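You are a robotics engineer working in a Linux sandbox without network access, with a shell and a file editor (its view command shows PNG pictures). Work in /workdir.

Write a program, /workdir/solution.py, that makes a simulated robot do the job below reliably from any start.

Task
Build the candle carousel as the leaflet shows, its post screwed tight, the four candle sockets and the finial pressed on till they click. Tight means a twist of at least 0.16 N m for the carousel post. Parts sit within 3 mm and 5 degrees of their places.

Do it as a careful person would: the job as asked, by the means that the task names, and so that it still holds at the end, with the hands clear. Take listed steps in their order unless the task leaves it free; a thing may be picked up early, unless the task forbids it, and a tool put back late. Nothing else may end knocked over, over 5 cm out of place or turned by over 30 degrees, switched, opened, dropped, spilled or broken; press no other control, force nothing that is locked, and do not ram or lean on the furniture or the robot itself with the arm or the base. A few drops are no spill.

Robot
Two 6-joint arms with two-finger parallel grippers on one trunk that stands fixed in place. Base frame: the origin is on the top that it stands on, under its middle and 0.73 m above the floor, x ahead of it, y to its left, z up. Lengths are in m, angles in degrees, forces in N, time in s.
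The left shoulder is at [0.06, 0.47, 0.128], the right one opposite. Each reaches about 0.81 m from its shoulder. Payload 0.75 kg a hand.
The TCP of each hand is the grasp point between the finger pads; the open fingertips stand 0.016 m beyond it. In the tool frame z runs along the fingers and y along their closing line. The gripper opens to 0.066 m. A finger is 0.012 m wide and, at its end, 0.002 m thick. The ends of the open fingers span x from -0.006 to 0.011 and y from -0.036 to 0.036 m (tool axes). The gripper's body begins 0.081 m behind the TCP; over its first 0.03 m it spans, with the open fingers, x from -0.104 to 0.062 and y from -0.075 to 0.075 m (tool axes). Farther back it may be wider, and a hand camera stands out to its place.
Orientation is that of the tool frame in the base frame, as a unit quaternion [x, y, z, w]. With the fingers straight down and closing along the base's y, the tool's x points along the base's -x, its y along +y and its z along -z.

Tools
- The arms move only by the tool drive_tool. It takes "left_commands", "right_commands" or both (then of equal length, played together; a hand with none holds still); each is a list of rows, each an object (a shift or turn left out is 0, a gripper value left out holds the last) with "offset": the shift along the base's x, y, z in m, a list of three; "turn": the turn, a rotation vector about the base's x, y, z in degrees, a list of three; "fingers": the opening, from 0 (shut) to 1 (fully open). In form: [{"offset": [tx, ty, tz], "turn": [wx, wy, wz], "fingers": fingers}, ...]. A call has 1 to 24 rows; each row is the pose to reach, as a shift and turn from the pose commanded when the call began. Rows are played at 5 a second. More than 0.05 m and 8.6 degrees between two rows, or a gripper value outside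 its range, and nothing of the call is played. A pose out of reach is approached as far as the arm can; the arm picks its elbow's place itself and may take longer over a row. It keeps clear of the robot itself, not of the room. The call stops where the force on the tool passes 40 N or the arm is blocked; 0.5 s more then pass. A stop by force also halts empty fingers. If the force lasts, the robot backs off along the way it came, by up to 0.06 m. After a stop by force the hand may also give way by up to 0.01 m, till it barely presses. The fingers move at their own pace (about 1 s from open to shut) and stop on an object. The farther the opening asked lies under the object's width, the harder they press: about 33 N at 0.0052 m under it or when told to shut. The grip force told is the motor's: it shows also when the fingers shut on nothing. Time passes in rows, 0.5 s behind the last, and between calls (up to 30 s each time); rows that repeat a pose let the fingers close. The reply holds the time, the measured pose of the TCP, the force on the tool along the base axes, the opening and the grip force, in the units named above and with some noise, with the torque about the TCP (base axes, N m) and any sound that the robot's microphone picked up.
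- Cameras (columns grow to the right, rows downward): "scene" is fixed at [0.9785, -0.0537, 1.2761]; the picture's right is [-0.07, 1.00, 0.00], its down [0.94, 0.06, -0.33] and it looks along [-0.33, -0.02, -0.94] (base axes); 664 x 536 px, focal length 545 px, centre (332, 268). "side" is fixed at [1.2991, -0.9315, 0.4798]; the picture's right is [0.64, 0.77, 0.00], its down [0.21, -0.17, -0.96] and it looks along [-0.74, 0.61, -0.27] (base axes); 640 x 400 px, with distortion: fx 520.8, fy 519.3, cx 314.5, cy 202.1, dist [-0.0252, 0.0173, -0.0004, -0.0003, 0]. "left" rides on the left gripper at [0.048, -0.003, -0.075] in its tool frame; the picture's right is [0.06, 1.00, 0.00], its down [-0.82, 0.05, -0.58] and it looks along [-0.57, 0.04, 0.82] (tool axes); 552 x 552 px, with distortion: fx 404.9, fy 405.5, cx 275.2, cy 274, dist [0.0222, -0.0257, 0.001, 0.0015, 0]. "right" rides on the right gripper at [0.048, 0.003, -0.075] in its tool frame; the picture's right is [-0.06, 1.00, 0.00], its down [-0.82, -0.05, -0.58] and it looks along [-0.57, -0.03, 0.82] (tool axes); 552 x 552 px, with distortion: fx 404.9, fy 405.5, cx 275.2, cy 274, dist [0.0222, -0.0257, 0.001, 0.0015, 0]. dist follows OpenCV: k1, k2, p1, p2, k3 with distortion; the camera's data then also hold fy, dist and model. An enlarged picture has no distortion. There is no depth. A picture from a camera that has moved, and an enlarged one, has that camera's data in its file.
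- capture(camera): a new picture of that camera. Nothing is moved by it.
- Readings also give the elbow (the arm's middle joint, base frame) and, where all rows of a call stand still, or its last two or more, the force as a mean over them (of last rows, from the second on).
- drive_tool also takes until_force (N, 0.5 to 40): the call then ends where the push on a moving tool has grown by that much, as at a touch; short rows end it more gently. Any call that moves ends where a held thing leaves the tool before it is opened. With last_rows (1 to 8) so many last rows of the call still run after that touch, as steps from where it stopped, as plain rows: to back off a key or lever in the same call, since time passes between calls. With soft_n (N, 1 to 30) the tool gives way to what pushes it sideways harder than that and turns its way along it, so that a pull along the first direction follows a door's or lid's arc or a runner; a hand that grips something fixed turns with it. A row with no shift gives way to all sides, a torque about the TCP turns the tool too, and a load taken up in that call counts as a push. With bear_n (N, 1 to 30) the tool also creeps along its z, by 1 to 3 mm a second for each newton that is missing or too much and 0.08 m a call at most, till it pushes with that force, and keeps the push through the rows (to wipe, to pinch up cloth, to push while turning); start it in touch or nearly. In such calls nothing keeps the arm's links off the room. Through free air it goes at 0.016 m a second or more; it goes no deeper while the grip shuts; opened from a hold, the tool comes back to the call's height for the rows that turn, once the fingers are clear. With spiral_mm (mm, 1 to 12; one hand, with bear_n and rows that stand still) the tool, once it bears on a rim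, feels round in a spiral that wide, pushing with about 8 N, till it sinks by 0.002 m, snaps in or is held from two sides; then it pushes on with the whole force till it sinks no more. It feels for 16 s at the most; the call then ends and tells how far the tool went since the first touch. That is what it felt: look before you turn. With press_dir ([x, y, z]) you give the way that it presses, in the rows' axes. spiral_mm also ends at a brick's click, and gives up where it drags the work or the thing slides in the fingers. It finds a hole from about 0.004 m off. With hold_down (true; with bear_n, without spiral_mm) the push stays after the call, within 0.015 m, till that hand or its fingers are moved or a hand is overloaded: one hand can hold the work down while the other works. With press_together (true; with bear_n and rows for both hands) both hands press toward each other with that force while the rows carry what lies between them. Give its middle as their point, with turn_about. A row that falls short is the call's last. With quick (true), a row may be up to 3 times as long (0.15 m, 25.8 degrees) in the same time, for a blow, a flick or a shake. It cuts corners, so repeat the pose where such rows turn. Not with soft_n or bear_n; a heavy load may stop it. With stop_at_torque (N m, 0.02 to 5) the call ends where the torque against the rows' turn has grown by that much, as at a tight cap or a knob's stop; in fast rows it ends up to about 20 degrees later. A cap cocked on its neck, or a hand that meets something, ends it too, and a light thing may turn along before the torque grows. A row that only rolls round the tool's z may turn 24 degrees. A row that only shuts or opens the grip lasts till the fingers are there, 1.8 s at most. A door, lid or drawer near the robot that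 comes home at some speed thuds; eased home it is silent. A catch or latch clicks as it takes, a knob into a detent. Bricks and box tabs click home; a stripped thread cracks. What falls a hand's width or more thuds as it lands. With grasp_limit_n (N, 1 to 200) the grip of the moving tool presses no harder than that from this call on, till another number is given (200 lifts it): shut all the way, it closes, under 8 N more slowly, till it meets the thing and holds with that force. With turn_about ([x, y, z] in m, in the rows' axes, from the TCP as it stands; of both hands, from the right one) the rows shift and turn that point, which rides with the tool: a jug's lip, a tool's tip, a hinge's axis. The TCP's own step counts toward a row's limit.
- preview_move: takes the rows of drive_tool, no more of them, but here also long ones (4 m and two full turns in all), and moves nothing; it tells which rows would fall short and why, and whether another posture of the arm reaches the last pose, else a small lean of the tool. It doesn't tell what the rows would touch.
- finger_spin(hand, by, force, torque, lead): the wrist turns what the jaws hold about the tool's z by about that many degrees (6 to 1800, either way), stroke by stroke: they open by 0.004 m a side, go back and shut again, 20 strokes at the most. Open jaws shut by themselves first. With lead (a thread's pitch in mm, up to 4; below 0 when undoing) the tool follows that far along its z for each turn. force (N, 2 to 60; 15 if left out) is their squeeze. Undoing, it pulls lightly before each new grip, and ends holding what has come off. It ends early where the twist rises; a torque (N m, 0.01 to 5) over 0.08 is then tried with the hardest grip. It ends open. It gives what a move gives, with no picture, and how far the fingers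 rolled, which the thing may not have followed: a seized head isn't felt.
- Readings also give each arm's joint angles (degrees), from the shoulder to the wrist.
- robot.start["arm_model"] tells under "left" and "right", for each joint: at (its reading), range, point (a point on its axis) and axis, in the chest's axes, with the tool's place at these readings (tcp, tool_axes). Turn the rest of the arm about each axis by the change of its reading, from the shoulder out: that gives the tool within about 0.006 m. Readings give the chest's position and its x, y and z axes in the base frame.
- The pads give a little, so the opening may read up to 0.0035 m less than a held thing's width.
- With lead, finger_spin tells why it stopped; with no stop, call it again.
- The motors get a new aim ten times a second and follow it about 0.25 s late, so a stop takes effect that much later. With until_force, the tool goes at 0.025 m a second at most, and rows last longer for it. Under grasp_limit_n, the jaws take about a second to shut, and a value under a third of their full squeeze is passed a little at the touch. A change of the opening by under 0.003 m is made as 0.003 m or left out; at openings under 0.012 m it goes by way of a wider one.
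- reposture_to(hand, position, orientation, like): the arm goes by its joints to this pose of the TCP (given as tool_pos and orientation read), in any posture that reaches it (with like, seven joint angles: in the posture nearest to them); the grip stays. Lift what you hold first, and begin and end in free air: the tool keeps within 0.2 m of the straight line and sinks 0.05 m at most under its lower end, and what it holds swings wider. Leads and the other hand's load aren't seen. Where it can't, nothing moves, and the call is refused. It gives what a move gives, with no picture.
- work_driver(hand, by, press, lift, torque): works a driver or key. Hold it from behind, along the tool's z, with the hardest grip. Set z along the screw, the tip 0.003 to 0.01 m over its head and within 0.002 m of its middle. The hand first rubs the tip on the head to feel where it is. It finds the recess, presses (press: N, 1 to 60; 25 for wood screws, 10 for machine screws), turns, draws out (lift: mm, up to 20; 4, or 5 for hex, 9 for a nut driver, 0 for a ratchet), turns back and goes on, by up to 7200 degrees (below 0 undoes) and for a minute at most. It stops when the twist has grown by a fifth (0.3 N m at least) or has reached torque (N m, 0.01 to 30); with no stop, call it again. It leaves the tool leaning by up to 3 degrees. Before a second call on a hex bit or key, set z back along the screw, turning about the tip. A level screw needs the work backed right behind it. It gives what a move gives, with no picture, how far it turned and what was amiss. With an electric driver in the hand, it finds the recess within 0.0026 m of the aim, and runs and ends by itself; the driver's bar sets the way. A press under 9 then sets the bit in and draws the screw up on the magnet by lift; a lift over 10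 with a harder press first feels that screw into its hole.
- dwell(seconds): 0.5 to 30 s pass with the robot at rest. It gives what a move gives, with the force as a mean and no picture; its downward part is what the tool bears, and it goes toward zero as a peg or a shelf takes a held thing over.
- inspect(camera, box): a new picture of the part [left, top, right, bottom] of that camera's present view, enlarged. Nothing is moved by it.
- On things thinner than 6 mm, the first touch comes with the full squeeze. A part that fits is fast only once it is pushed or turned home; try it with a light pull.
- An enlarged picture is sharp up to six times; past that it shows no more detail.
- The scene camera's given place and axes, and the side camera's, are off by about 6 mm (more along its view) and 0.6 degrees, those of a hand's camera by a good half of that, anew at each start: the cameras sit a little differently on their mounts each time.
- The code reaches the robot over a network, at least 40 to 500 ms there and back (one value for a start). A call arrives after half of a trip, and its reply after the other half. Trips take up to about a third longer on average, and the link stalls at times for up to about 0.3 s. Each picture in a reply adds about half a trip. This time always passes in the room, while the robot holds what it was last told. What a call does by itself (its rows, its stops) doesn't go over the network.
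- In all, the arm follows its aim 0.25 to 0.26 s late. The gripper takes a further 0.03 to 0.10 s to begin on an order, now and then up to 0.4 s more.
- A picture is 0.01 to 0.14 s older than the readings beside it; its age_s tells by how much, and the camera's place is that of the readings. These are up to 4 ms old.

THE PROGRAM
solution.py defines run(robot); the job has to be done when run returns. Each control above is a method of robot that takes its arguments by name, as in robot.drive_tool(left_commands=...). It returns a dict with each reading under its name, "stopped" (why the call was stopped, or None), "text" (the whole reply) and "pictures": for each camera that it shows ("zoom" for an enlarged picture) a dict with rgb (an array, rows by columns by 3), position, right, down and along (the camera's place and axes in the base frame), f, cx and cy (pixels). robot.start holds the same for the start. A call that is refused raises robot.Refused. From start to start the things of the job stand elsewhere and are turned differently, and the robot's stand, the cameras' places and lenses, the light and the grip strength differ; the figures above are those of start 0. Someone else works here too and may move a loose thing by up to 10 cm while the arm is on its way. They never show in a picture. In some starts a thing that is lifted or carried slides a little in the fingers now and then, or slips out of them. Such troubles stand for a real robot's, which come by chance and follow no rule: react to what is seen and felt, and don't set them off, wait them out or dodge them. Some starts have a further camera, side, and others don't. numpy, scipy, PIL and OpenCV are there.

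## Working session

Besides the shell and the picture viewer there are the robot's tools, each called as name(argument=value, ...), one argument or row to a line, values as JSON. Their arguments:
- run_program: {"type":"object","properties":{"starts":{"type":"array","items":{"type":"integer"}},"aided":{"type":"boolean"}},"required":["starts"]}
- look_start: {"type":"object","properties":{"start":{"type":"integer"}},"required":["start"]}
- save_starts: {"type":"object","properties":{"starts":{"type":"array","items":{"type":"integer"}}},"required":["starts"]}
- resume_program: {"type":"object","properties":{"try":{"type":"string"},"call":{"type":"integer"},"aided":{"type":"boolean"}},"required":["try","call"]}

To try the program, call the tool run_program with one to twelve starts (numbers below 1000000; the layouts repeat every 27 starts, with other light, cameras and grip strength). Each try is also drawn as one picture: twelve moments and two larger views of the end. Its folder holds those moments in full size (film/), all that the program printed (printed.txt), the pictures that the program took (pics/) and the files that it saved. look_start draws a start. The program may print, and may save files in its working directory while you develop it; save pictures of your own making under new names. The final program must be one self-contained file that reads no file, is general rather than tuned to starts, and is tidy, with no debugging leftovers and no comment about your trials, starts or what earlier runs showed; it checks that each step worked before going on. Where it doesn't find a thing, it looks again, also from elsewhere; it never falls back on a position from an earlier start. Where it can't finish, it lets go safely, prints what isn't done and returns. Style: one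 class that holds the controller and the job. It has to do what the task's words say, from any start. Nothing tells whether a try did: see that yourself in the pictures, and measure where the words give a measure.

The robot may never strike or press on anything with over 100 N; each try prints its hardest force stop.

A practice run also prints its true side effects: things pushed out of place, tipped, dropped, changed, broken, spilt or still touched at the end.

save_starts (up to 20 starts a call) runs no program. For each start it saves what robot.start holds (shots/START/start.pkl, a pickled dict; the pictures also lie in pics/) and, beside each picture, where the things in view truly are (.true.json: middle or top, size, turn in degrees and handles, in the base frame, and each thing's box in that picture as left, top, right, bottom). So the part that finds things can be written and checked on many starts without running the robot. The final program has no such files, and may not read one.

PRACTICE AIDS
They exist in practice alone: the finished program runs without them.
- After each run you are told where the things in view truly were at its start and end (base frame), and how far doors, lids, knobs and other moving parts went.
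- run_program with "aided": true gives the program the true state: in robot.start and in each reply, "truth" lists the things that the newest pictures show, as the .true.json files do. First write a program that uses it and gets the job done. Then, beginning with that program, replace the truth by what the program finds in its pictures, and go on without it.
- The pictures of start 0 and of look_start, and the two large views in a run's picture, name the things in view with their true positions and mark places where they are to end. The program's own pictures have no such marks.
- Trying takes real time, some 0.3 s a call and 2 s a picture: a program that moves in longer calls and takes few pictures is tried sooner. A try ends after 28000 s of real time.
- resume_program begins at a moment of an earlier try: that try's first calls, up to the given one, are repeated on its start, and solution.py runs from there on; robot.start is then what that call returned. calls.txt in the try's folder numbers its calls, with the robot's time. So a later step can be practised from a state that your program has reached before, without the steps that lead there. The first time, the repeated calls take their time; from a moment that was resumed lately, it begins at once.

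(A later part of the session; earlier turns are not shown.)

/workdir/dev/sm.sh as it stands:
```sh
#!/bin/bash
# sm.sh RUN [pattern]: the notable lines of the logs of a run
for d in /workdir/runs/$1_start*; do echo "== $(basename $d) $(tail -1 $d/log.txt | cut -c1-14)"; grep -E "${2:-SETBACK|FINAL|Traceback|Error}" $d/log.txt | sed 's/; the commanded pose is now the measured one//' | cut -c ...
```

run_program(
  starts=[0,1,3,8,9,13],
  aided=true,
)

```text
start 0: the program ran to its end; ended at 2674 s after 1472 calls; force stops 0; side effects: none; picture: runs/031_start0/film.png
truly, at the start (base frame, m): carousel base middle [0.464, 0.068, 0.013], turned -160.0 degrees; carousel candle middle [0.65, -0.318, 0.04], turned 94.0 degrees; carousel candle middle [0.606, -0.321, 0.04], turned 94.0 degrees; carousel candle middle [0.562, -0.324, 0.04], turned 94.0 degrees; carousel candle middle [0.518, -0.328, 0.04], turned 94.0 degrees; carousel turntable middle [0.636, 0.344, 0.066], turned 160.0 degrees; choir figure middle [0.479, -0.292, 0.031], turned -136.0 degrees; choir figure middle [0.402, -0.257, 0.031], turned -53.0 degrees; choir figure middle [0.589, -0.202, 0.031], turned 136.0 degrees; carousel fan wheel middle [0.378, 0.449, 0.023], turned 43.0 degrees; carousel post middle [0.412, -0.17, 0.086], turned 94.0 degrees; candle socket middle [0.542, -0.277, 0.023], turned 105.0 degrees; candle socket middle [0.641, -0.185, 0.023], turned -88.0 degrees; candle socket middle [0.491, -0.096, 0.013], turned -1.0 degrees; candle socket middle [0.516, -0.178, 0.023], turned 62.0 degrees; carousel finial middle [0.642, 0.475, 0.008], turned 36.0 degrees
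truly, at the end (base frame, m): carousel base middle [0.456, 0.069, 0.013], turned -160.0 degrees; carousel candle middle [0.385, 0.102, 0.057], turned 141.0 degrees; carousel candle middle [0.489, 0.141, 0.057], turned 174.0 degrees; carousel candle middle [0.423, -0.001, 0.057], turned 122.0 degrees; carousel candle middle [0.526, 0.036, 0.057], turned 23.0 degrees; carousel turntable middle [0.456, 0.07, 0.086], turned 111.0 degrees; choir figure middle [0.423, 0.096, 0.058], turned -67.0 degrees; choir figure middle [0.495, 0.084, 0.058], turned -57.0 degrees; choir figure middle [0.449, 0.028, 0.058], turned 162.0 degrees; carousel fan wheel middle [0.456, 0.07, 0.143], turned 0.0 degrees; carousel post middle [0.456, 0.069, 0.092], turned 96.0 degrees; candle socket middle [0.527, 0.037, 0.029], turned 158.0 degrees; candle socket middle [0.385, 0.102, 0.029], turned -53.0 degrees; candle socket middle [0.489, 0.14, 0.029], turned -6.0 degrees; candle socket middle [0.424, -0.001, 0.029], turned 69.0 degrees; carousel finial middle [0.456, 0.069, 0.174], turned 75.0 degrees
Setback: the right arm was stopped in row 4 (right hand): the arm was blocked; the commanded pose is now the measured one
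Setback: the candle cannot be put there as it is held
The carousel is built.
FINAL so0/0 ca1/0 so0/0 ca0/0 so1/0 ca1/0 so1/1 ca1/1 po0/0 tu1/0 fi0/0 fi1/0 fi1/0 wh1/0 fi0/0 twist 0.22
calls 1472 done 15 4119s

start 1: the program ran to its end; ended at 2257 s after 1499 calls; force stops 1, the hardest at 40 N; side effects: none; picture: runs/031_start1/film.png
truly, at the start (base frame, m): carousel base middle [0.482, 0.032, 0.013], turned 89.0 degrees; carousel candle middle [0.641, -0.335, 0.04], turned 90.0 degrees; carousel candle middle [0.597, -0.335, 0.04], turned 90.0 degrees; carousel candle middle [0.553, -0.335, 0.04], turned 90.0 degrees; carousel candle middle [0.509, -0.335, 0.04], turned 90.0 degrees; carousel turntable middle [0.605, 0.316, 0.066], turned 7.0 degrees; choir figure middle [0.547, -0.407, 0.008], turned -14.0 degrees; choir figure middle [0.399, -0.264, 0.031], turned 148.0 degrees; choir figure middle [0.522, -0.239, 0.031], turned 128.0 degrees; carousel fan wheel middle [0.384, 0.439, 0.023], turned 11.0 degrees; carousel post middle [0.415, -0.17, 0.086], turned 90.0 degrees; candle socket middle [0.465, -0.398, 0.013], turned 16.0 degrees; candle socket middle [0.471, -0.295, 0.023], turned 103.0 degrees; candle socket middle [0.495, -0.158, 0.023], turned -111.0 degrees; candle socket middle [0.593, -0.142, 0.023], turned 105.0 degrees; carousel finial middle [0.647, 0.501, 0.008], turned -112.0 degrees
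truly, at the end (base frame, m): carousel base middle [0.472, 0.04, 0.013], turned 92.0 degrees; carousel candle middle [0.528, 0.003, 0.057], turned 79.0 degrees; carousel candle middle [0.384, -0.116, 0.007], turned -73.0 degrees; carousel candle middle [0.419, -0.017, 0.057], turned 126.0 degrees; carousel candle middle [0.416, 0.093, 0.057], turned 147.0 degrees; carousel turntable middle [0.471, 0.04, 0.086], turned -19.0 degrees; choir figure middle [0.513, 0.047, 0.058], turned -99.0 degrees; choir figure middle [0.444, 0.071, 0.058], turned 113.0 degrees; choir figure middle [0.457, 0.0, 0.058], turned 151.0 degrees; carousel fan wheel middle [0.384, 0.439, 0.023], turned 11.0 degrees; carousel post middle [0.472, 0.04, 0.092], turned 134.0 degrees; candle socket middle [0.525, 0.097, 0.029], turned 76.0 degrees; candle socket middle [0.415, 0.093, 0.029], turned 135.0 degrees; candle socket middle [0.418, -0.017, 0.029], turned -80.0 degrees; candle socket middle [0.529, -0.009, 0.031], turned 104.0 degrees; carousel finial middle [0.647, 0.501, 0.008], turned -112.0 degrees
Setback: the socket is not where it was
Setback: the left arm was stopped in row 3 (left hand): the force on the tool passed its limit at 40 N (the readings are from after the stop); the commanded pose is now the measured one
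Setback: the post is not seen on its seat
Setback: the candle does not sit right
Setback: the base is not where it was
Setback: the candle does not go onto its seat
Setback: no candle can be reached and brought to its place
Setback: no candle can be reached and brought to its place
Setback: no candle can be reached and brought to its place
Setback: no candle can be reached and brought to its place
Setback: no candle can be reached and brought to its place
Setback: no candle can be reached and brought to its place
Setback: no candle can be reached and brought to its place
Setback: no candle can be reached and brought to its place
Setback: no candle can be reached and brought to its place
Setback: no candle can be reached and brought to its place
Not done: a candle is not in place; a candle is not in place; a wheel is not in place; a finial is not in place
FINAL so0/0 so0/1 ca1/1 so1/0 ca0/0 so5/22 po0/0 tu1/0 fi1/0 fi1/0 fi1/0 twist 0.25
calls 1499 done 11 3951s

start 3: the program ran to its end; ended at 2567 s after 1449 calls; force stops 0; side effects: none; picture: runs/031_start3/film.png
truly, at the start (base frame, m): carousel base middle [0.487, 0.049, 0.013], turned -92.0 degrees; carousel candle middle [0.623, -0.358, 0.04], turned 84.0 degrees; carousel candle middle [0.58, -0.354, 0.04], turned 84.0 degrees; carousel candle middle [0.536, -0.349, 0.04], turned 84.0 degrees; carousel candle middle [0.492, -0.345, 0.04], turned 84.0 degrees; carousel turntable middle [0.639, 0.332, 0.066], turned 84.0 degrees; choir figure middle [0.593, -0.323, 0.031], turned 177.0 degrees; choir figure middle [0.474, -0.412, 0.008], turned -9.0 degrees; choir figure middle [0.52, -0.236, 0.031], turned 8.0 degrees; carousel fan wheel middle [0.419, 0.386, 0.023], turned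 -60.0 degrees; carousel post middle [0.415, -0.171, 0.086], turned 84.0 degrees; candle socket middle [0.383, -0.303, 0.023], turned 104.0 degrees; candle socket middle [0.657, -0.232, 0.023], turned 175.0 degrees; candle socket middle [0.441, -0.266, 0.023], turned 115.0 degrees; candle socket middle [0.445, -0.091, 0.013], turned 18.0 degrees; carousel finial middle [0.64, 0.468, 0.018], turned 103.0 degrees
truly, at the end (base frame, m): carousel base middle [0.483, 0.048, 0.013], turned -94.0 degrees; carousel candle middle [0.534, -0.012, 0.057], turned 125.0 degrees; carousel candle middle [0.432, 0.107, 0.057], turned 145.0 degrees; carousel candle middle [0.542, 0.099, 0.057], turned 135.0 degrees; carousel candle middle [0.424, -0.003, 0.057], turned 112.0 degrees; carousel turntable middle [0.482, 0.047, 0.086], turned 62.0 degrees; choir figure middle [0.52, 0.027, 0.058], turned -51.0 degrees; choir figure middle [0.481, 0.09, 0.058], turned 74.0 degrees; choir figure middle [0.447, 0.024, 0.058], turned 29.0 degrees; carousel fan wheel middle [0.483, 0.047, 0.143], turned -82.0 degrees; carousel post middle [0.483, 0.048, 0.092], turned 111.0 degrees; candle socket middle [0.542, 0.098, 0.029], turned 141.0 degrees; candle socket middle [0.534, -0.012, 0.029], turned -157.0 degrees; candle socket middle [0.424, -0.003, 0.029], turned 142.0 degrees; candle socket middle [0.432, 0.107, 0.029], turned 77.0 degrees; carousel finial middle [0.483, 0.048, 0.174], turned 81.0 degrees
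Not done: a figure is no longer seen in its place; the post was twisted with only 0.08 N m
FINAL so1/1 ca0/1 so0/0 ca0/0 so0/0 ca0/0 so1/0 ca1/0 po0/0 tu2/0 fi1/0 fi1/0 fi2/0 wh1/0 fi0/0 twist 0.08
calls 1449 done 15 4031s

start 8: the program ran to its end; ended at 2553 s after 1596 calls; force stops 0; side effects: none; picture: runs/031_start8/film.png
truly, at the start (base frame, m): carousel base middle [0.494, 0.08, 0.013], turned -180.0 degrees; carousel candle middle [0.641, -0.335, 0.04], turned 90.0 degrees; carousel candle middle [0.597, -0.335, 0.04], turned 90.0 degrees; carousel candle middle [0.553, -0.335, 0.04], turned 90.0 degrees; carousel candle middle [0.509, -0.335, 0.04], turned 90.0 degrees; carousel turntable middle [0.643, 0.303, 0.066], turned 93.0 degrees; choir figure middle [0.392, -0.281, 0.031], turned 34.0 degrees; choir figure middle [0.456, -0.29, 0.031], turned 3.0 degrees; choir figure middle [0.477, -0.253, 0.031], turned -165.0 degrees; carousel fan wheel middle [0.46, 0.402, 0.023], turned -12.0 degrees; carousel post middle [0.415, -0.17, 0.086], turned 90.0 degrees; candle socket middle [0.531, -0.401, 0.013], turned -49.0 degrees; candle socket middle [0.458, -0.355, 0.023], turned -117.0 degrees; candle socket middle [0.6, -0.224, 0.023], turned -91.0 degrees; candle socket middle [0.523, -0.178, 0.023], turned 35.0 degrees; carousel finial middle [0.637, 0.405, 0.018], turned 19.0 degrees
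truly, at the end (base frame, m): carousel base middle [0.487, 0.078, 0.013], turned -178.0 degrees; carousel candle middle [0.544, 0.025, 0.057], turned 131.0 degrees; carousel candle middle [0.43, 0.131, 0.057], turned 50.0 degrees; carousel candle middle [0.54, 0.135, 0.057], turned 147.0 degrees; carousel candle middle [0.434, 0.021, 0.057], turned 122.0 degrees; carousel turntable middle [0.487, 0.078, 0.086], turned 68.0 degrees; choir figure middle [0.482, 0.119, 0.058], turned 97.0 degrees; choir figure middle [0.526, 0.062, 0.058], turned 170.0 degrees; choir figure middle [0.454, 0.052, 0.058], turned -161.0 degrees; carousel fan wheel middle [0.487, 0.078, 0.143], turned -47.0 degrees; carousel post middle [0.487, 0.078, 0.092], turned -1.0 degrees; candle socket middle [0.54, 0.135, 0.029], turned -77.0 degrees; candle socket middle [0.43, 0.131, 0.029], turned 148.0 degrees; candle socket middle [0.544, 0.025, 0.029], turned -59.0 degrees; candle socket middle [0.434, 0.021, 0.029], turned 46.0 degrees; carousel finial middle [0.487, 0.078, 0.174], turned 139.0 degrees
Setback: the socket is not where it was
Setback: there is no free way for the arm
Setback: the candle does not go onto its seat
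Setback: the candle does not go onto its seat
The carousel is built.
FINAL so0/0 ca0/0 so0/0 ca0/0 so0/0 ca0/0 so0/0 ca0/0 po0/0 tu1/0 fi0/0 fi1/0 fi0/0 wh0/0 fi0/0 twist 0.18
calls 1596 done 15 4141s

start 9: the program ran to its end; ended at 3273 s after 1669 calls; force stops 1, the hardest at 55 N; side effects: none; picture: runs/031_start9/film.png
truly, at the start (base frame, m): carousel base middle [0.466, 0.056, 0.013], turned 89.0 degrees; carousel candle middle [0.641, -0.335, 0.04], turned 90.0 degrees; carousel candle middle [0.597, -0.335, 0.04], turned 90.0 degrees; carousel candle middle [0.553, -0.335, 0.04], turned 90.0 degrees; carousel candle middle [0.509, -0.335, 0.04], turned 90.0 degrees; carousel turntable middle [0.625, 0.325, 0.066], turned 93.0 degrees; choir figure middle [0.601, -0.401, 0.008], turned -166.0 degrees; choir figure middle [0.441, -0.407, 0.008], turned -19.0 degrees; choir figure middle [0.409, -0.108, 0.021], turned 94.0 degrees; carousel fan wheel middle [0.397, 0.425, 0.023], turned -119.0 degrees; carousel post middle [0.415, -0.17, 0.086], turned 90.0 degrees; candle socket middle [0.64, -0.26, 0.023], turned 90.0 degrees; candle socket middle [0.643, -0.201, 0.023], turned 166.0 degrees; candle socket middle [0.406, -0.26, 0.023], turned -63.0 degrees; candle socket middle [0.486, -0.088, 0.013], turned 4.0 degrees; carousel finial middle [0.612, 0.434, 0.018], turned 87.0 degrees
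truly, at the end (base frame, m): carousel base middle [0.46, 0.054, 0.013], turned 91.0 degrees; carousel candle middle [0.517, 0.001, 0.057], turned 129.0 degrees; carousel candle middle [0.404, 0.108, 0.057], turned 136.0 degrees; carousel candle middle [0.514, 0.11, 0.057], turned 136.0 degrees; carousel candle middle [0.406, -0.003, 0.057], turned 128.0 degrees; carousel turntable middle [0.46, 0.054, 0.086], turned 69.0 degrees; choir figure middle [0.5, 0.039, 0.058], turned -82.0 degrees; choir figure middle [0.479, 0.448, 0.031], turned -76.0 degrees; choir figure middle [0.428, 0.027, 0.058], turned 106.0 degrees; carousel fan wheel middle [0.461, 0.054, 0.143], turned -150.0 degrees; carousel post middle [0.46, 0.054, 0.092], turned 140.0 degrees; candle socket middle [0.404, 0.108, 0.029], turned -152.0 degrees; candle socket middle [0.516, 0.0, 0.029], turned -179.0 degrees; candle socket middle [0.406, -0.002, 0.029], turned -55.0 degrees; candle socket middle [0.514, 0.11, 0.029], turned -2.0 degrees; carousel finial middle [0.597, 0.426, 0.018], turned 2.0 degrees
Setback: the right arm was stopped in row 4 (right hand): the arm was blocked (upper arm on something outside); the commanded pose is now the measured one
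Setback: the right arm was stopped in row 13 (right hand): the arm was blocked; the commanded pose is now the measured one
Setback: the figure is not where it was
Setback: the fingers missed the figure
Setback: the figure is not where it was
Setback: the left arm was stopped in row 4 (left hand): the force on the tool passed its limit at 55 N (the readings are from after the stop); the commanded pose is now the measured one
Setback: the finial is not where it was
Setback: no figure can be reached and brought to its place
Setback: the figure cannot be put there as it is held
Setback: the figure cannot be set down as it is held
Setback: the figure cannot be set down as it is held
Not done: a figure is not in place; a finial is not in place
FINAL so0/0 ca0/0 so0/0 ca0/0 so0/0 ca1/0 so0/1 ca1/1 po0/0 tu1/0 fi1/0 fi1/0 wh1/0 twist 0.17
calls 1669 done 13 4845s

start 13: the program ran to its end; ended at 55 s after 40 calls; force stops 0; side effects: none; picture: runs/031_start13/film.png
truly, at the start (base frame, m): carousel base middle [0.476, 0.065, 0.013], turned 28.0 degrees; carousel candle middle [0.641, -0.335, 0.04], turned 90.0 degrees; carousel candle middle [0.597, -0.335, 0.04], turned 90.0 degrees; carousel candle middle [0.553, -0.335, 0.04], turned 90.0 degrees; carousel candle middle [0.509, -0.335, 0.04], turned 90.0 degrees; carousel turntable middle [0.651, 0.338, 0.066], turned -95.0 degrees; choir figure middle [0.575, -0.394, 0.008], turned 179.0 degrees; choir figure middle [0.569, -0.303, 0.031], turned 96.0 degrees; choir figure middle [0.561, -0.153, 0.031], turned 108.0 degrees; carousel fan wheel middle [0.423, 0.416, 0.023], turned -120.0 degrees; carousel post middle [0.415, -0.17, 0.086], turned 90.0 degrees; candle socket middle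 [0.459, -0.306, 0.023], turned -2.0 degrees; candle socket middle [0.609, -0.296, 0.023], turned -167.0 degrees; candle socket middle [0.448, -0.237, 0.023], turned -178.0 degrees; candle socket middle [0.467, -0.169, 0.023], turned 34.0 degrees; carousel finial middle [0.685, 0.47, 0.018], turned -110.0 degrees
truly, at the end (base frame, m): carousel base middle [0.476, 0.065, 0.013], turned 28.0 degrees; carousel candle middle [0.641, -0.335, 0.04], turned 90.0 degrees; carousel candle middle [0.597, -0.335, 0.04], turned 90.0 degrees; carousel candle middle [0.553, -0.335, 0.04], turned 90.0 degrees; carousel candle middle [0.509, -0.335, 0.04], turned 90.0 degrees; carousel turntable middle [0.651, 0.338, 0.066], turned -95.0 degrees; choir figure middle [0.575, -0.394, 0.008], turned 179.0 degrees; choir figure middle [0.569, -0.303, 0.031], turned 96.0 degrees; choir figure middle [0.561, -0.153, 0.031], turned 108.0 degrees; carousel fan wheel middle [0.423, 0.416, 0.023], turned -120.0 degrees; carousel post middle [0.415, -0.17, 0.086], turned 90.0 degrees; candle socket middle [0.459, -0.306, 0.023], turned -2.0 degrees; candle socket middle [0.609, -0.296, 0.023], turned -167.0 degrees; candle socket middle [0.448, -0.237, 0.023], turned -178.0 degrees; candle socket middle [0.467, -0.169, 0.023], turned 34.0 degrees; carousel finial middle [0.685, 0.47, 0.018], turned -110.0 degrees
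Setback: the base is not in sight
Setback: the base is not in sight
Setback: the base is not in sight
Setback: the base is not in sight
Setback: the base is not in sight
Setback: the base is not in sight
Setback: the base is not in sight
Setback: the base is not in sight
Setback: the base is not in sight
Setback: the base is not in sight
Not done: a socket is not in place; a candle is not in place; a socket is not in place; a candle is not in place; a socket is not in place; a candle is not in place; a socket is not in place; a candle is not in place; a post is not in place; a turntable is not in place; a figure is not in place; a figure is not in place; a figure is not in place; a wheel is not in place; a finial is not in place; the post was twisted with only 0.00 N m
FINAL twist 0.00
calls 40 done 0 100s
```

```bash
cd /workdir/dev; W=170 ./sm.sh 031 "SETBACK" | grep -v "no candle can\|not in sight"; for s in 0 1 3 8 9; do echo $s; grep -A12 "bore" runs/031_start$s/log.txt | awk '/bore.*w(2|1[0-9])/{if(!p)printf "%s %s %sN ",$4,$5,$6; p=1} /sits/{if(p){sub(/.*sits/,"");printf "%s; ",$0};p=0}'; echo; done
```

```text
== 031_start0 [1472 4119s] F
[924 2535s] SETBACK the right arm was stopped in row 4 (right hand): the arm was blocked
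[1203 3336s] SETBACK the candle cannot be put there as it is held
== 031_start1 [1499 3951s] F
[165 337s] SETBACK the socket is not where it was
[308 589s] SETBACK the left arm was stopped in row 3 (left hand): the force on the tool passed its limit at 40 N (the readings are from after the stop)
[562 1034s] SETBACK the post is not seen on its seat
[1156 2730s] SETBACK the candle does not sit right
[1234 3020s] SETBACK the base is not where it was
[1419 3714s] SETBACK the candle does not go onto its seat
== 031_start13 [40 100s] FINA
== 031_start3 [1449 4031s] F
== 031_start8 [1596 4141s] F
[263 511s] SETBACK the socket is not where it was
[627 1559s] SETBACK in clear there is no free way for the arm
[1262 3311s] SETBACK the candle does not go onto its seat
[1372 3580s] SETBACK the candle does not go onto its seat
== 031_start9 [1669 4845s] F
[416 996s] SETBACK the right arm was stopped in row 4 (right hand): the arm was blocked (upper arm on something outside)
[526 1228s] SETBACK the right arm was stopped in row 13 (right hand): the arm was blocked
[1411 4345s] SETBACK the figure is not where it was
[1455 4424s] SETBACK the fingers missed the figure
[1515 4537s] SETBACK the figure is not where it was
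[1516 4540s] SETBACK in clear the left arm was stopped in row 4 (left hand): the force on the tool passed its limit at 55 N (the readings are from after the stop)
[1583 4686s] SETBACK the finial is not where it was
[1618 4750s] SETBACK no figure can be reached and brought to its place
[1655 4815s] SETBACK the figure cannot be put there as it is held
[1655 4815s] SETBACK in clear the figure cannot be set down as it is held
[1655 4815s] SETBACK in clear the figure cannot be set down as it is held
0
lean15 w21.4 15N  [0.3 0.3 3.4]; lean15 w21.4 4N  [0.3 0.1 2.5]; lean10 w20.9 13N  [ 0.2 -0.2  0.6]; lean30 w21.2 19N  [0.1 0.3 1.6]; lean10 w21.2 13N  [ 0.1 -0.1  0.8]; lean25 w11.5 9N  [0.3 0.3 0.2]; 
1
lean10 w21.5 11N  [ 0.1 -0.2  0.5]; lean30 w21.5 11N  [ 0.1 -0.1  0. ]; lean10 w21.0 7N  [0.4 0.7 4.2]; lean10 w21.3 4N  [0.3 0.2 3.7]; lean10 w21.5 4N  [0.4 0.1 3.3]; lean20 w21.5 11N  [0.  0.  0.3]; 
3
lean20 w20.9 15N  [0.2 0.1 2.4]; lean35 w21.3 13N  [0.1 0.  0.3]; lean10 w21.1 23N  [0.4 0.1 3. ]; lean15 w21.1 4N  [ 0.4 -0.1  2.5]; lean20 w21.3 11N  [ 0.2 -0.2  0.8]; lean30 w11.2 11N  [ 0.6 -0.   0.2]; 
8
lean15 w21.0 7N  [ 0.1 -0.2  0.7]; lean35 w21.1 23N  [0.2 0.5 3.4]; lean35 w21.1 4N  [0.2 0.2 1. ]; lean10 w21.1 17N  [ 0.3 -0.   0.9]; lean15 w21.6 15N  [0.4 0.5 0.5]; lean30 w12.2 13N  [0.3 0.4 0.1]; 
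9
lean15 w21.3 15N  [0.3 0.6 5.8]; lean15 w21.1 4N  [ 0.  -0.1  0.2]; lean30 w21.3 13N  [0.1 0.4 0.2]; lean15 w21.3 11N  [0.1 0.4 0.4]; lean10 w21.3 13N  [ 0.3 -0.2  0.7]; 
```

```bash
cd /workdir/dev; ls; wc -l p*.py h0.py; cat mk; cat sm.sh; ls runs/ | tail -20; df -h /workdir | tail -1
```

```text
a1.py
a10.py
a11.py
a12.py
a2.py
a3.py
a4.py
a5.py
a6.py
a7.py
a8.py
a9.py
core0.py
dbg.py
e1.py
e10.py
e11.py
e12.py
e13.py
e14.py
e15.py
e16.py
e17.py
e2.py
e20.py
e21.py
e22.py
e3.py
e4.py
e5.py
e6.py
e7.py
e8.py
e9.py
h0.py
lib.py
mk
mont.py
old
p1.py
p2.py
p3.py
p4.py
p5.py
p6.py
p7.py
p8.py
p9.py
runs
shots
showlog.py
sm.sh
t1.py
t_br.py
t_job.py
t_plan.py
t_sp2.py
t_spot.py
t_sw.py
vis.py
vm.py
xlib.py
   319 p1.py
   113 p2.py
   168 p3.py
   233 p4.py
   191 p5.py
   103 p6.py
   280 p7.py
   304 p8.py
   128 p9.py
   135 h0.py
  1974 total
#!/bin/bash
cd /workdir/dev; cat p1.py p2.py p3.py p4.py p5.py p6.py p7.py p8.py p9.py h0.py > lib.py; [ -n "$1" ] && cat lib.py $1 > ../solution.py; python -c "import lib"
#!/bin/bash
# sm.sh RUN [pattern]: the notable lines of the logs of a run
for d in /workdir/runs/$1_start*; do echo "== $(basename $d) $(tail -1 $d/log.txt | cut -c1-14)"; grep -E "${2:-SETBACK|FINAL|Traceback|Error}" $d/log.txt | sed 's/; the commanded pose is now the measured one//' | cut -c1-${W:-150}; done
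024_start0
025_start0
026_start0
027_start12
027_start13
027_start2
027_start5
027_start7
027_start9
028_start0
028_start2
028_start8
029_start2
030_start2
031_start0
031_start1
031_start13
031_start3
031_start8
031_start9
/dev/vda        252G  6.2G   75G   8% /
```

```bash
cd /workdir/dev; cat p1.py p2.py
```

```text
"""Builds the candle carousel with two soft arms.

The arms and cameras are first calibrated on the carousel's base.  Parts are found by colour,
measured by fitting their outlines to pictures, and steered onto their seats in small steps.
Lengths are in metres and angles in radians, but the shapes are drawn in millimetres.
"""
import itertools
from types import SimpleNamespace

import cv2
import numpy as np
from scipy.optimize import least_squares
from scipy.spatial import ConvexHull, cKDTree
from scipy.spatial.transform import Rotation

MM = 1e-3
DEG = np.pi / 180
UP = np.array([0.0, 0.0, 1.0])
norm = np.linalg.norm


class Record(SimpleNamespace):
    """Named values; two records are equal only if they are the same one."""
    __eq__, __hash__ = object.__eq__, object.__hash__


class Body(Record):
    """A shape in a pose.  A body that has a host moves with it."""

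    def __init__(self, shape, offset, host=None, **facts):
        super().__init__(shape=shape, offset=offset, host=host, doubt=RESTING, match=0.0, **facts)

    @property
    def pose(self):
        return self.host.pose @ self.offset if self.host else self.offset

    @pose.setter
    def pose(self, pose):
        self.offset = inverse(self.host.pose) @ pose if self.host else pose


class Setback(Exception):
    """A step did not work; the job looks again and makes another attempt."""


# ---------------------------------------------------------------------------- poses

def spin(vector):
    return cv2.Rodrigues(np.asarray(vector, float))[0]


def spin_of(matrix):
    return Rotation.from_matrix(matrix[:3, :3]).as_rotvec()


def about_y(angle):
    c, s = np.cos(angle), np.sin(angle)
    return np.array([[c, 0, s], [0, 1, 0], [-s, 0, c]])


def about_z(angle):
    c, s = np.cos(angle), np.sin(angle)
    return np.array([[c, -s, 0], [s, c, 0], [0, 0, 1]])


def frame(rotation=np.eye(3), position=(0, 0, 0)):
    pose = np.eye(4)
    pose[:3, :3], pose[:3, 3] = rotation, position
    return pose


def inverse(pose):
    return frame(pose[:3, :3].T, -pose[:3, :3].T @ pose[:3, 3])


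def apply(pose, points):
    return np.asarray(points) @ pose[:3, :3].T + pose[:3, 3]


def shifted(pose, offset):
    return frame(pose[:3, :3], pose[:3, 3] + offset)


def nudged(pose, change):
    """The pose shifted by change[:3] and turned about its own origin by change[3:]."""
    return frame(spin(change[3:]) @ pose[:3, :3], pose[:3, 3] + change[:3])


def difference(pose, origin):
    """The change that nudges origin to pose."""
    return np.r_[pose[:3, 3] - origin[:3, 3], spin_of(pose[:3, :3] @ origin[:3, :3].T)]


def unit(vector):
    return vector / norm(vector, axis=-1, keepdims=True)


def angle_between(a, b):
    return np.arctan2(norm(np.cross(a, b)), np.dot(a, b))


def swing(a, b):
    """The shortest rotation that takes direction a to direction b."""
    axis = np.cross(a, b)
    return spin(axis / max(norm(axis), 1e-12) * angle_between(a, b))


def bearing(vector):
    return np.arctan2(vector[1], vector[0])


def polar(radius, angle, height=0.0):
    return np.array([radius * np.cos(angle), radius * np.sin(angle), height])


# ---------------------------------------------------------------------------- arms

SHOULDERS = {"left": np.array([0.06, 0.47, 0.128]), "right": np.array([0.06, -0.47, 0.128])}
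JOINT_SIGNS = {"left": np.array([-1, 1, 1, -1, 1, -1]), "right": np.ones(6)}
UPPER_ARM = np.array([0.06, 0.0, 0.3])
FOREARM, HAND = 0.3, 0.1997
# The limits keep the elbow bent and the wrist off its singularity.
LOWEST = np.array([-120, -70, 31, -160, 13, -167]) * DEG
HIGHEST = np.array([120, 66, 160, 160, 119, 167]) * DEG


def chain(side, joints):
    """Frames of the upper arm, the forearm, the wrist and the tool."""
    upper = frame(about_z(joints[0]) @ about_y(joints[1]), SHOULDERS[side])
    fore = upper @ frame(about_y(joints[2]), UPPER_ARM)
    wrist = fore @ frame(about_z(joints[3]) @ about_y(joints[4]), UP * FOREARM)
    return upper, fore, wrist, wrist @ frame(about_z(joints[5]), UP * HAND)


def forward(side, joints):
    return chain(side, joints)[-1]


def jacobian(side, joints):
    upper, fore, wrist, tool = chain(side, joints)
    axes = np.array([UP, upper[:3, 1], fore[:3, 1], fore[:3, 2], wrist[:3, 1], wrist[:3, 2]])
    pivots = np.array([link[:3, 3] for link in (upper, upper, fore, wrist, wrist, wrist)])
    return np.c_[np.cross(axes, tool[:3, 3] - pivots), axes].T


def joint_change(side, joints, tool, spread):
    """The small change of joint angles, of about a spread at most, that brings the tool to a pose."""
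    scale = np.repeat([1 / (0.05 * MM), 1 / (0.04 * DEG)], 3)
    slopes = np.vstack([jacobian(side, joints) * scale[:, None], np.eye(6) / spread])
    misfit = np.r_[difference(tool, forward(side, joints)) * scale, np.zeros(6)]
    return np.linalg.lstsq(slopes, misfit, rcond=None)[0]


def backward(side, tool, grace=0.0):
    """Joint angles for a tool pose, or None where it is out of reach."""
    x, y, z = tool[:3, 3] - HAND * tool[:3, 2] - SHOULDERS[side]
    upper, crook = np.hypot(UPPER_ARM[0], UPPER_ARM[2]), np.arctan2(UPPER_ARM[0], UPPER_ARM[2])
    cosine = (x * x + y * y + z * z - upper ** 2 - FOREARM ** 2) / (2 * upper * FOREARM)
    if abs(cosine) >= 1:
        return None
    bend = np.arccos(cosine)
    waist = np.arctan2(y, x)
    pitch = np.arctan2(np.hypot(x, y), z) - np.arctan2(FOREARM * np.sin(bend), upper + FOREARM * cosine)
    rest = (about_z(waist) @ about_y(pitch + bend)).T @ tool[:3, :3]
    joints = np.array([waist, pitch - crook, bend + crook, np.arctan2(rest[1, 2], rest[0, 2]),
                       np.arccos(min(rest[2, 2], 1)), np.arctan2(rest[2, 1], -rest[2, 0])])
    return joints if (joints > LOWEST - grace).all() and (joints < HIGHEST + grace).all() else None


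def pointing(azimuth, lean, roll=0.0):
    """Tool axes with the fingers leaning out of straight down; without roll the camera is below."""
    return about_z(azimuth) @ about_y(np.pi - lean) @ about_z(roll)


# ---------------------------------------------------------------------------- shapes

def ring(radius, height, count=24):
    angles = np.linspace(0, 2 * np.pi, count, endpoint=False)
    return polar(radius, angles, np.full(count, height)).T


def lathe(*profile, at=(0, 0, 0)):
    """A solid of revolution from (radius, height) corners, listed outward and upward."""
    corners = np.array(profile, float) * MM
    sides = np.diff(corners, axis=0)
    lengths = norm(sides, axis=1)
    turns = (np.diff(np.arctan2(sides[:, 1], sides[:, 0])) + np.pi) % (2 * np.pi) - np.pi
    at = np.array(at, float) * MM
    middle = (corners[:, 1].min() + corners[:, 1].max()) / 2
    return Record(round=True, at=at, corners=corners, sides=sides, lengths=lengths, turns=turns,
                  normals=np.c_[sides[:, 1], -sides[:, 0]] / lengths[:, None],
                  pieces=[np.vstack([ring(*a), ring(*b)]) + at for a, b in zip(corners, corners[1:])],
                  centre=at + UP * middle, radius=norm(corners - [0, middle], axis=1).max())


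def block(points):
    """The convex solid around some points."""
    hull = ConvexHull(np.array(points, float) * MM)
    edges = [(hull.points[np.delete(corners, k)], hull.equations[[face, other], :3])
             for face, corners in enumerate(hull.simplices) for k, other in enumerate(hull.neighbors[face])
             if other > face and hull.equations[face, :3] @ hull.equations[other, :3] < 0.9999]
    vertices = hull.points[hull.vertices]
    centre = (vertices.min(0) + vertices.max(0)) / 2
    return Record(round=False, vertices=vertices, pieces=[vertices], faces=hull.points[hull.simplices],
                  planes=np.unique(hull.equations.round(7), axis=0),
                  ends=np.array([edge[0] for edge in edges]), normals=np.array([edge[1] for edge in edges]),
                  centre=centre, radius=norm(vertices - centre, axis=1).max())


def box(xs, ys, zs):
    return list(itertools.product(xs, ys, zs))


def drum(radius, *heights):
    return [point for height in heights for point in ring(radius * 1.02, height, 12)]


def surface(solid, step):
    """Points about a step apart all over a solid."""
    points = []
    if solid.round:
        for corner, side, length in zip(solid.corners, solid.sides, solid.lengths):
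            for radius, z in np.linspace(corner, corner + side, int(length / step) + 1, endpoint=False):
                points.append(ring(radius, z, int(2 * np.pi * radius / step) + 4) + solid.at)
        points.append([solid.at + UP * solid.corners[-1, 1]])
    else:
        for face in solid.faces:
            count = int(norm(face - np.roll(face, 1, 0), axis=1).max() / step) + 1
            shares = np.array([(i, j, count - i - j) for i in range(count + 1) for j in range(count + 1 - i)])
            points.append(shares @ face / count)
    points = np.vstack(points)
    return points[np.unique(np.round(points / (0.6 * step)), axis=0, return_index=True)[1]]


def lathe_edges(solid, eye, step):
    eye = eye - solid.at
    distance = np.hypot(eye[0], eye[1]) + 1e-9
    level = (solid.normals * solid.corners[:-1]).sum(1) - solid.normals[:, 1] * eye[2]
    rows = []
    for j, (corner, side, normal) in enumerate(zip(solid.corners, solid.sides, solid.normals)):
        if abs(level[j]) < abs(normal[0]) * distance:
            count = max(1, round(solid.lengths[j] / step))
            places = corner + side * (np.arange(count)[:, None] + 0.5) / count
            for angle in np.arccos(level[j] / normal[0] / distance) * np.array([-1, 1]):
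                rows.append(np.c_[places, np.tile([angle, -normal[1], 0, normal[0], *normal, 1], (count, 1))])
        if j and corner[0] > 0:
            angles = np.linspace(0, 2 * np.pi, max(12, int(2 * np.pi * corner[0] / step)), endpoint=False)
            before, after = (solid.normals[k, 0] * distance * np.cos(angles) > level[k] for k in (j - 1, j))
            rim = (before != after) & (solid.turns[j - 1] > 0)
            seen = rim | (before & after & (abs(solid.turns[j - 1]) > 28 * DEG))
            row = np.tile([*corner, 0, 0, 1, 0, *unit(solid.normals[j - 1] + normal), 0], (len(angles), 1))
            row[:, 2], row[:, 8] = angles, rim
            rows.append(row[seen])
    radius, z, angle, outward, around, upward, normal_r, normal_z, rim = np.vstack(rows).T
    c, s = np.cos(angle + bearing(eye)), np.sin(angle + bearing(eye))
    return (np.c_[radius * c, radius * s, z] + solid.at,
            np.c_[outward * c - around * s, outward * s + around * c, upward],
            np.c_[normal_r * c, normal_r * s, normal_z], rim > 0)


def block_edges(solid, eye, step):
    facing = np.einsum("efk,ek->ef", solid.normals, eye - solid.ends[:, 0]) > 0
    sharp = (solid.normals[:, 0] * solid.normals[:, 1]).sum(1) < np.cos(28 * DEG)
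    rim = facing[:, 0] != facing[:, 1]
    sides = solid.ends[:, 1] - solid.ends[:, 0]
    counts = np.maximum(1, np.round(norm(sides, axis=1) / step)).astype(int) * (rim | (facing[:, 0] & sharp))
    edge = np.repeat(np.arange(len(counts)), counts)
    share = np.concatenate([(np.arange(count) + 0.5) / max(count, 1) for count in counts])
    return (solid.ends[edge, 0] + sides[edge] * share[:, None], unit(sides[edge]),
            unit(solid.normals[edge].sum(1)), rim[edge])


def edges(solid, eye, step):
    """Points on a solid's edges as an eye sees them, with tangents, normals and silhouette flags."""
    return (lathe_edges if solid.round else block_edges)(solid, eye, step)


def hides(solid, points, eye):
    """Which of the points a solid hides from an eye."""
    if not solid.round:
        start = points @ solid.planes[:, :3].T + solid.planes[:, 3]
        end = solid.planes[:, :3] @ eye + solid.planes[:, 3]
        cut = start / (start - end + 1e-15)
        enter, leave = np.where(start > 0, cut, 0).max(1), np.where(end > 0, cut, 1).min(1)
        return (enter < leave) & ~((start > 0) & (end > 0)).any(1)
    origin, way = points - solid.at, unit(eye - points)
    normal_r, normal_z = solid.normals.T
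    level = (solid.normals * solid.corners[:-1]).sum(1) - normal_z * origin[:, 2:]
    slope = -normal_z * way[:, 2:]
    a = normal_r ** 2 * (way[:, :2] ** 2).sum(1, keepdims=True) - slope ** 2
    b = normal_r ** 2 * (origin[:, :2] * way[:, :2]).sum(1, keepdims=True) - level * slope
    c = normal_r ** 2 * (origin[:, :2] ** 2).sum(1, keepdims=True) - level ** 2
    root = np.sqrt(np.maximum(b * b - a * c, 0))
    a[np.abs(a) < 1e-12] = 1e-12
    hidden = np.zeros(len(points), bool)
    for t in ((-b - root) / a, (-b + root) / a):
        r = np.hypot(origin[:, :1] + t * way[:, :1], origin[:, 1:2] + t * way[:, 1:2]) - solid.corners[:-1, 0]
        z = origin[:, 2:] + t * way[:, 2:] - solid.corners[:-1, 1]
        share = (r * solid.sides[:, 0] + z * solid.sides[:, 1]) / solid.lengths ** 2
        on_side = (share >= 0) & (share <= 1) & (np.abs(r * normal_r + z * normal_z) < 1e-6)
        hidden |= (on_side & (t > 1e-4) & (t < norm(eye - points, axis=1)[:, None])).any(1)
    return hidden


def visible(points, eye, bodies):
    """Which of the points none of the bodies hides from an eye."""
    seen = np.ones(len(points), bool)
    for body in bodies:
        back = inverse(body.pose)
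        local, origin = apply(back, points), apply(back, eye)
        ways = unit(local - origin)
        for solid in body.shape.solids:
            offset = solid.centre - origin
            near = np.flatnonzero(seen & (offset @ offset - (ways @ offset) ** 2 < solid.radius ** 2))
            if len(near):
                seen[near] = ~hides(solid, local[near], origin)
    return seen


def make_shape(name, solids, blocks=(), deck=False, **facts):
    """Solids are what a camera sees; the cloud and the convex blocks serve to avoid collisions."""
    return Record(name=name, solids=solids, cloud=np.vstack([surface(solid, 4 * MM) for solid in solids]),
                  blocks=[block(points) for points in blocks], height=max(np.vstack(s.pieces)[:, 2].max() for s in solids),
                  area=np.pi * solids[0].corners[:, 0].max() ** 2, margin=0.0, deck=deck, **facts)


def pegs(radius, height, circle, angles, level):
    return [lathe((radius + 0.3, 0), (radius, 0), (radius, height - 1), (radius - 1, height), (0, height),
                  at=polar(circle, angle * DEG, level)) for angle in angles]


def blade(angle):
    outline = [(10, 3.1), (72.5, 13.0), (76.5, 12.3), (79.2, 9.8), (80, 6.5)]
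    points = [(x, side * y, z) for x, y in outline for side in (-1, 1) for z in (-1, 1)]
    return block(apply(frame(about_z(angle * DEG) @ spin([28 * DEG, 0, 0]), UP * 8.0), points))


# period: the turn after which a part looks the same; tilts: the ways it can rest, upright first and lying second;
# grip: height and width of the place to hold; deck: things may rest on its first solid.
BASE = make_shape("base", [lathe((0, 0), (95, 0), (98, 3.7), (98, 11.2), (95, 16), (0, 16)),
                           *pegs(4, 7, 78, (45, 135, 225, 315), 16), *pegs(2.9, 10, 0, [0], 16)],
                  colour="wood", period=90 * DEG, tilts=(0,), deck=True)
SOCKET = make_shape("socket", [lathe((0, 8), (5, 8), (5, 0), (8, 0), (7, 4), (8, 8.5), (15, 11), (15, 12.05),
                                     (10, 11.3), (10, 26), (8.2, 26), (8.2, 11.5), (0, 11.5))],
                    [drum(8, 0) + drum(15, 11.5) + drum(10, 26)],
                    colour="brass", period=0, tilts=(0, 106, 58, 180), grip=(22 * MM, 20 * MM))
POST = make_shape("post", [lathe((0, 0), (12.9, 0), (12.9, 10.3), (11, 14), (3.95, 14), (3.95, 141.6), (3.45, 142.1),
                                 (2.35, 142.1), (2.35, 151), (1.4, 152), (0, 152))],
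                  [drum(13, 0, 14), drum(4, 0, 152)],
                  colour="brass", period=0, tilts=(0, 93.5), grip=(45 * MM, 8 * MM))
TURNTABLE = make_shape("turntable", [lathe((0, 0), (12, 0), (12, 2), (53, 2), (54, 3), (54, 6), (53, 7), (0, 7)),
                                     lathe((9.3, 7), (9, 7), (9, 99.6), (6.5, 99.6), (6.5, 110), (5.8, 111),
                                           (4.45, 111), (4.45, 90), (0, 90)),
                                     *pegs(3, 9, 42, (30, 150, 270), 7)],
                       [drum(54, 2, 7) + drum(45, 16), drum(9, 0, 111)],
                       colour="white", period=120 * DEG, tilts=(0, 114), grip=(78 * MM, 18 * MM), deck=True)
FIGURE = make_shape("figure", [lathe((0, 0), (9, 0), (9, 11.7), (8.05, 24.1), (5.15, 28.1), (0, 28.1)),
                               lathe((0, 28.1), (7.55, 28.1), (7.55, 29.3), (0, 29.3)),
                               lathe(*[(6.5 * np.sin(a), 35.6 - 6.5 * np.cos(a)) for a in np.linspace(0, np.pi, 11)])],
                    [drum(9, 0, 20) + drum(6, 42)],
                    colour="blue", period=0, tilts=(0, 94), grip=(14 * MM, 18 * MM))
CANDLE = make_shape("candle", [lathe((0, 0), (4, 0), (7, 5.8), (7, 52.8), (2, 57.8), (0, 57.8)),
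                               lathe((0.65, 57.8), (0.65, 64.8), (0, 64.8))],
                    [drum(4, 0) + drum(7, 6, 53) + drum(1, 65)],
                    colour="red", period=0, tilts=(0, 90), grip=(40 * MM, 14 * MM))
WHEEL = make_shape("wheel", [lathe((0, 12), (7, 12), (7, 0), (13, 0), (13, 2.5), (10.5, 6), (10.5, 10), (13, 13.5),
                                   (13, 26), (4.5, 26), (4.5, 13), (0, 13)), *map(blade, range(0, 360, 45))],
                   [drum(80, 1, 15), drum(13, 0, 26)],
                   colour="wood", period=45 * DEG, tilts=(0,), grip=(22 * MM, 26 * MM))
FINIAL = make_shape("finial", [lathe((0, 0), (7.45, 0), (7.45, 12.5), (5.1, 14.4), (8.45, 18), (8.45, 22), (4, 26.9),
                                     (1, 31.9), (0, 32))],
                    [drum(7.5, 0) + drum(8.5, 20) + drum(1, 32)],
                    colour="brass", period=0, tilts=(0, 87), grip=(17 * MM, 16.9 * MM))


# The leaflet's order, and for each part the seats that it offers: guest, place, depth of the fit.
ORDER = [SOCKET, POST, TURNTABLE, FIGURE, CANDLE, WHEEL, FINIAL]
SEATS = {BASE: [(SOCKET, polar(78, angle * DEG, 16), 7) for angle in (45, 135, 225, 315)] + [(POST, UP * 16, 10)],
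         SOCKET: [(CANDLE, UP * 11.5, 14.5)],
         POST: [(TURNTABLE, UP * 14, 138), (WHEEL, UP * 113.6, 38.4), (FINIAL, UP * 142.1, 10)],
         TURNTABLE: [(FIGURE, polar(42, angle * DEG, 7), 9) for angle in (30, 150, 270)]}


PAD, TIP, END = np.array([[3.0, 0.0, 10.0], [8.0, 0.0, 15.0], [5.0, 0.0, 15.0]]) * MM
# Parts that click: the height and width of a shoulder to press on, and the point of the fingers that does it.
PRESSING = {SOCKET: (11.8 * MM, 21 * MM, TIP), FINIAL: (25.5 * MM, 10 * MM, END)}
THREAD, PITCH = 4 * MM, 1 * MM
TIGHT = 0.16


def make_seats(host):
    """All the seats on a body and on its guests.  Once filled, a seat stands for the part in it."""
    seats = []
    for shape, place, depth in SEATS.get(host.shape, []):
        home = frame(position=place * MM)
        seat = Body(shape, home, host, home=home, depth=depth * MM, filled=False, fast=False, done=False)
        seats += [seat, *make_seats(seat)]
    return seats


def misplacement(seat, pose):
    """How far a pose is from a seat's home: sideways, in height and in tilt."""
    error = inverse(seat.host.pose @ seat.home) @ pose
    return norm(error[:2, 3]), error[2, 3], angle_between(error[:3, 2], UP)


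def limb(margin, *corners):
    """A piece of the robot, with the room that it needs; its cloud keeps the other arm at a distance."""
    blocks = [block(points) for points in corners]
    shells = [surface(solid, 12 * MM) - solid.centre for solid in blocks]
    cloud = np.vstack([solid.centre + shell + 12 * MM * unit(shell) for solid, shell in zip(blocks, shells)])
    return Record(solids=blocks, blocks=blocks, cloud=cloud, margin=margin * MM, deck=False)


WIDEST = 66 * MM
PALM = limb(3, box((-22, 20), (-78, 78), (-97, -75)), box((20, 62), (-17, 17), (-95, -72)),
            [(x, y, z) for x, z in ((-40, -97), (-105, -97), (-117, -115), (-100, -135), (-40, -135)) for y in (-27, 27)],
            box((-42, 22), (-32, 32), (-200, -97)))
FINGERS = [limb(0.5, *[[(x, side * y, z) for z, xs, ys in sections for x in xs for y in ys] for sections in (
    ((15, (-2, 8), (0, 3)), (0, (-7, 12), (0.5, 10)), (-52, (-29, 29), (3, 27))),
    ((-52, (-23, 23), (2, 33)), (-75, (-23, 23), (2, 33))))]) for side in (-1, 1)]
LINKS = [limb(10, box((-18, 18), (-18, 18), (60, 300)), box((-20, 85), (-40, 40), (275, 325))),
         limb(10, box((-22, 22), (-25, 25), (0, 200)), box((-30, 30), (-36, 36), (200, 325)))]


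def limbs(side, joints, opening):
    """The two fingers, the palm and the links of an arm as bodies."""
    upper, fore, _, tool = chain(side, joints)
    poses = [tool @ frame(position=(0, way * opening / 2, 0)) for way in (-1, 1)] + [tool, upper, fore]
    return [Body(shape, pose) for shape, pose in zip([*FINGERS, PALM, *LINKS], poses)]
```

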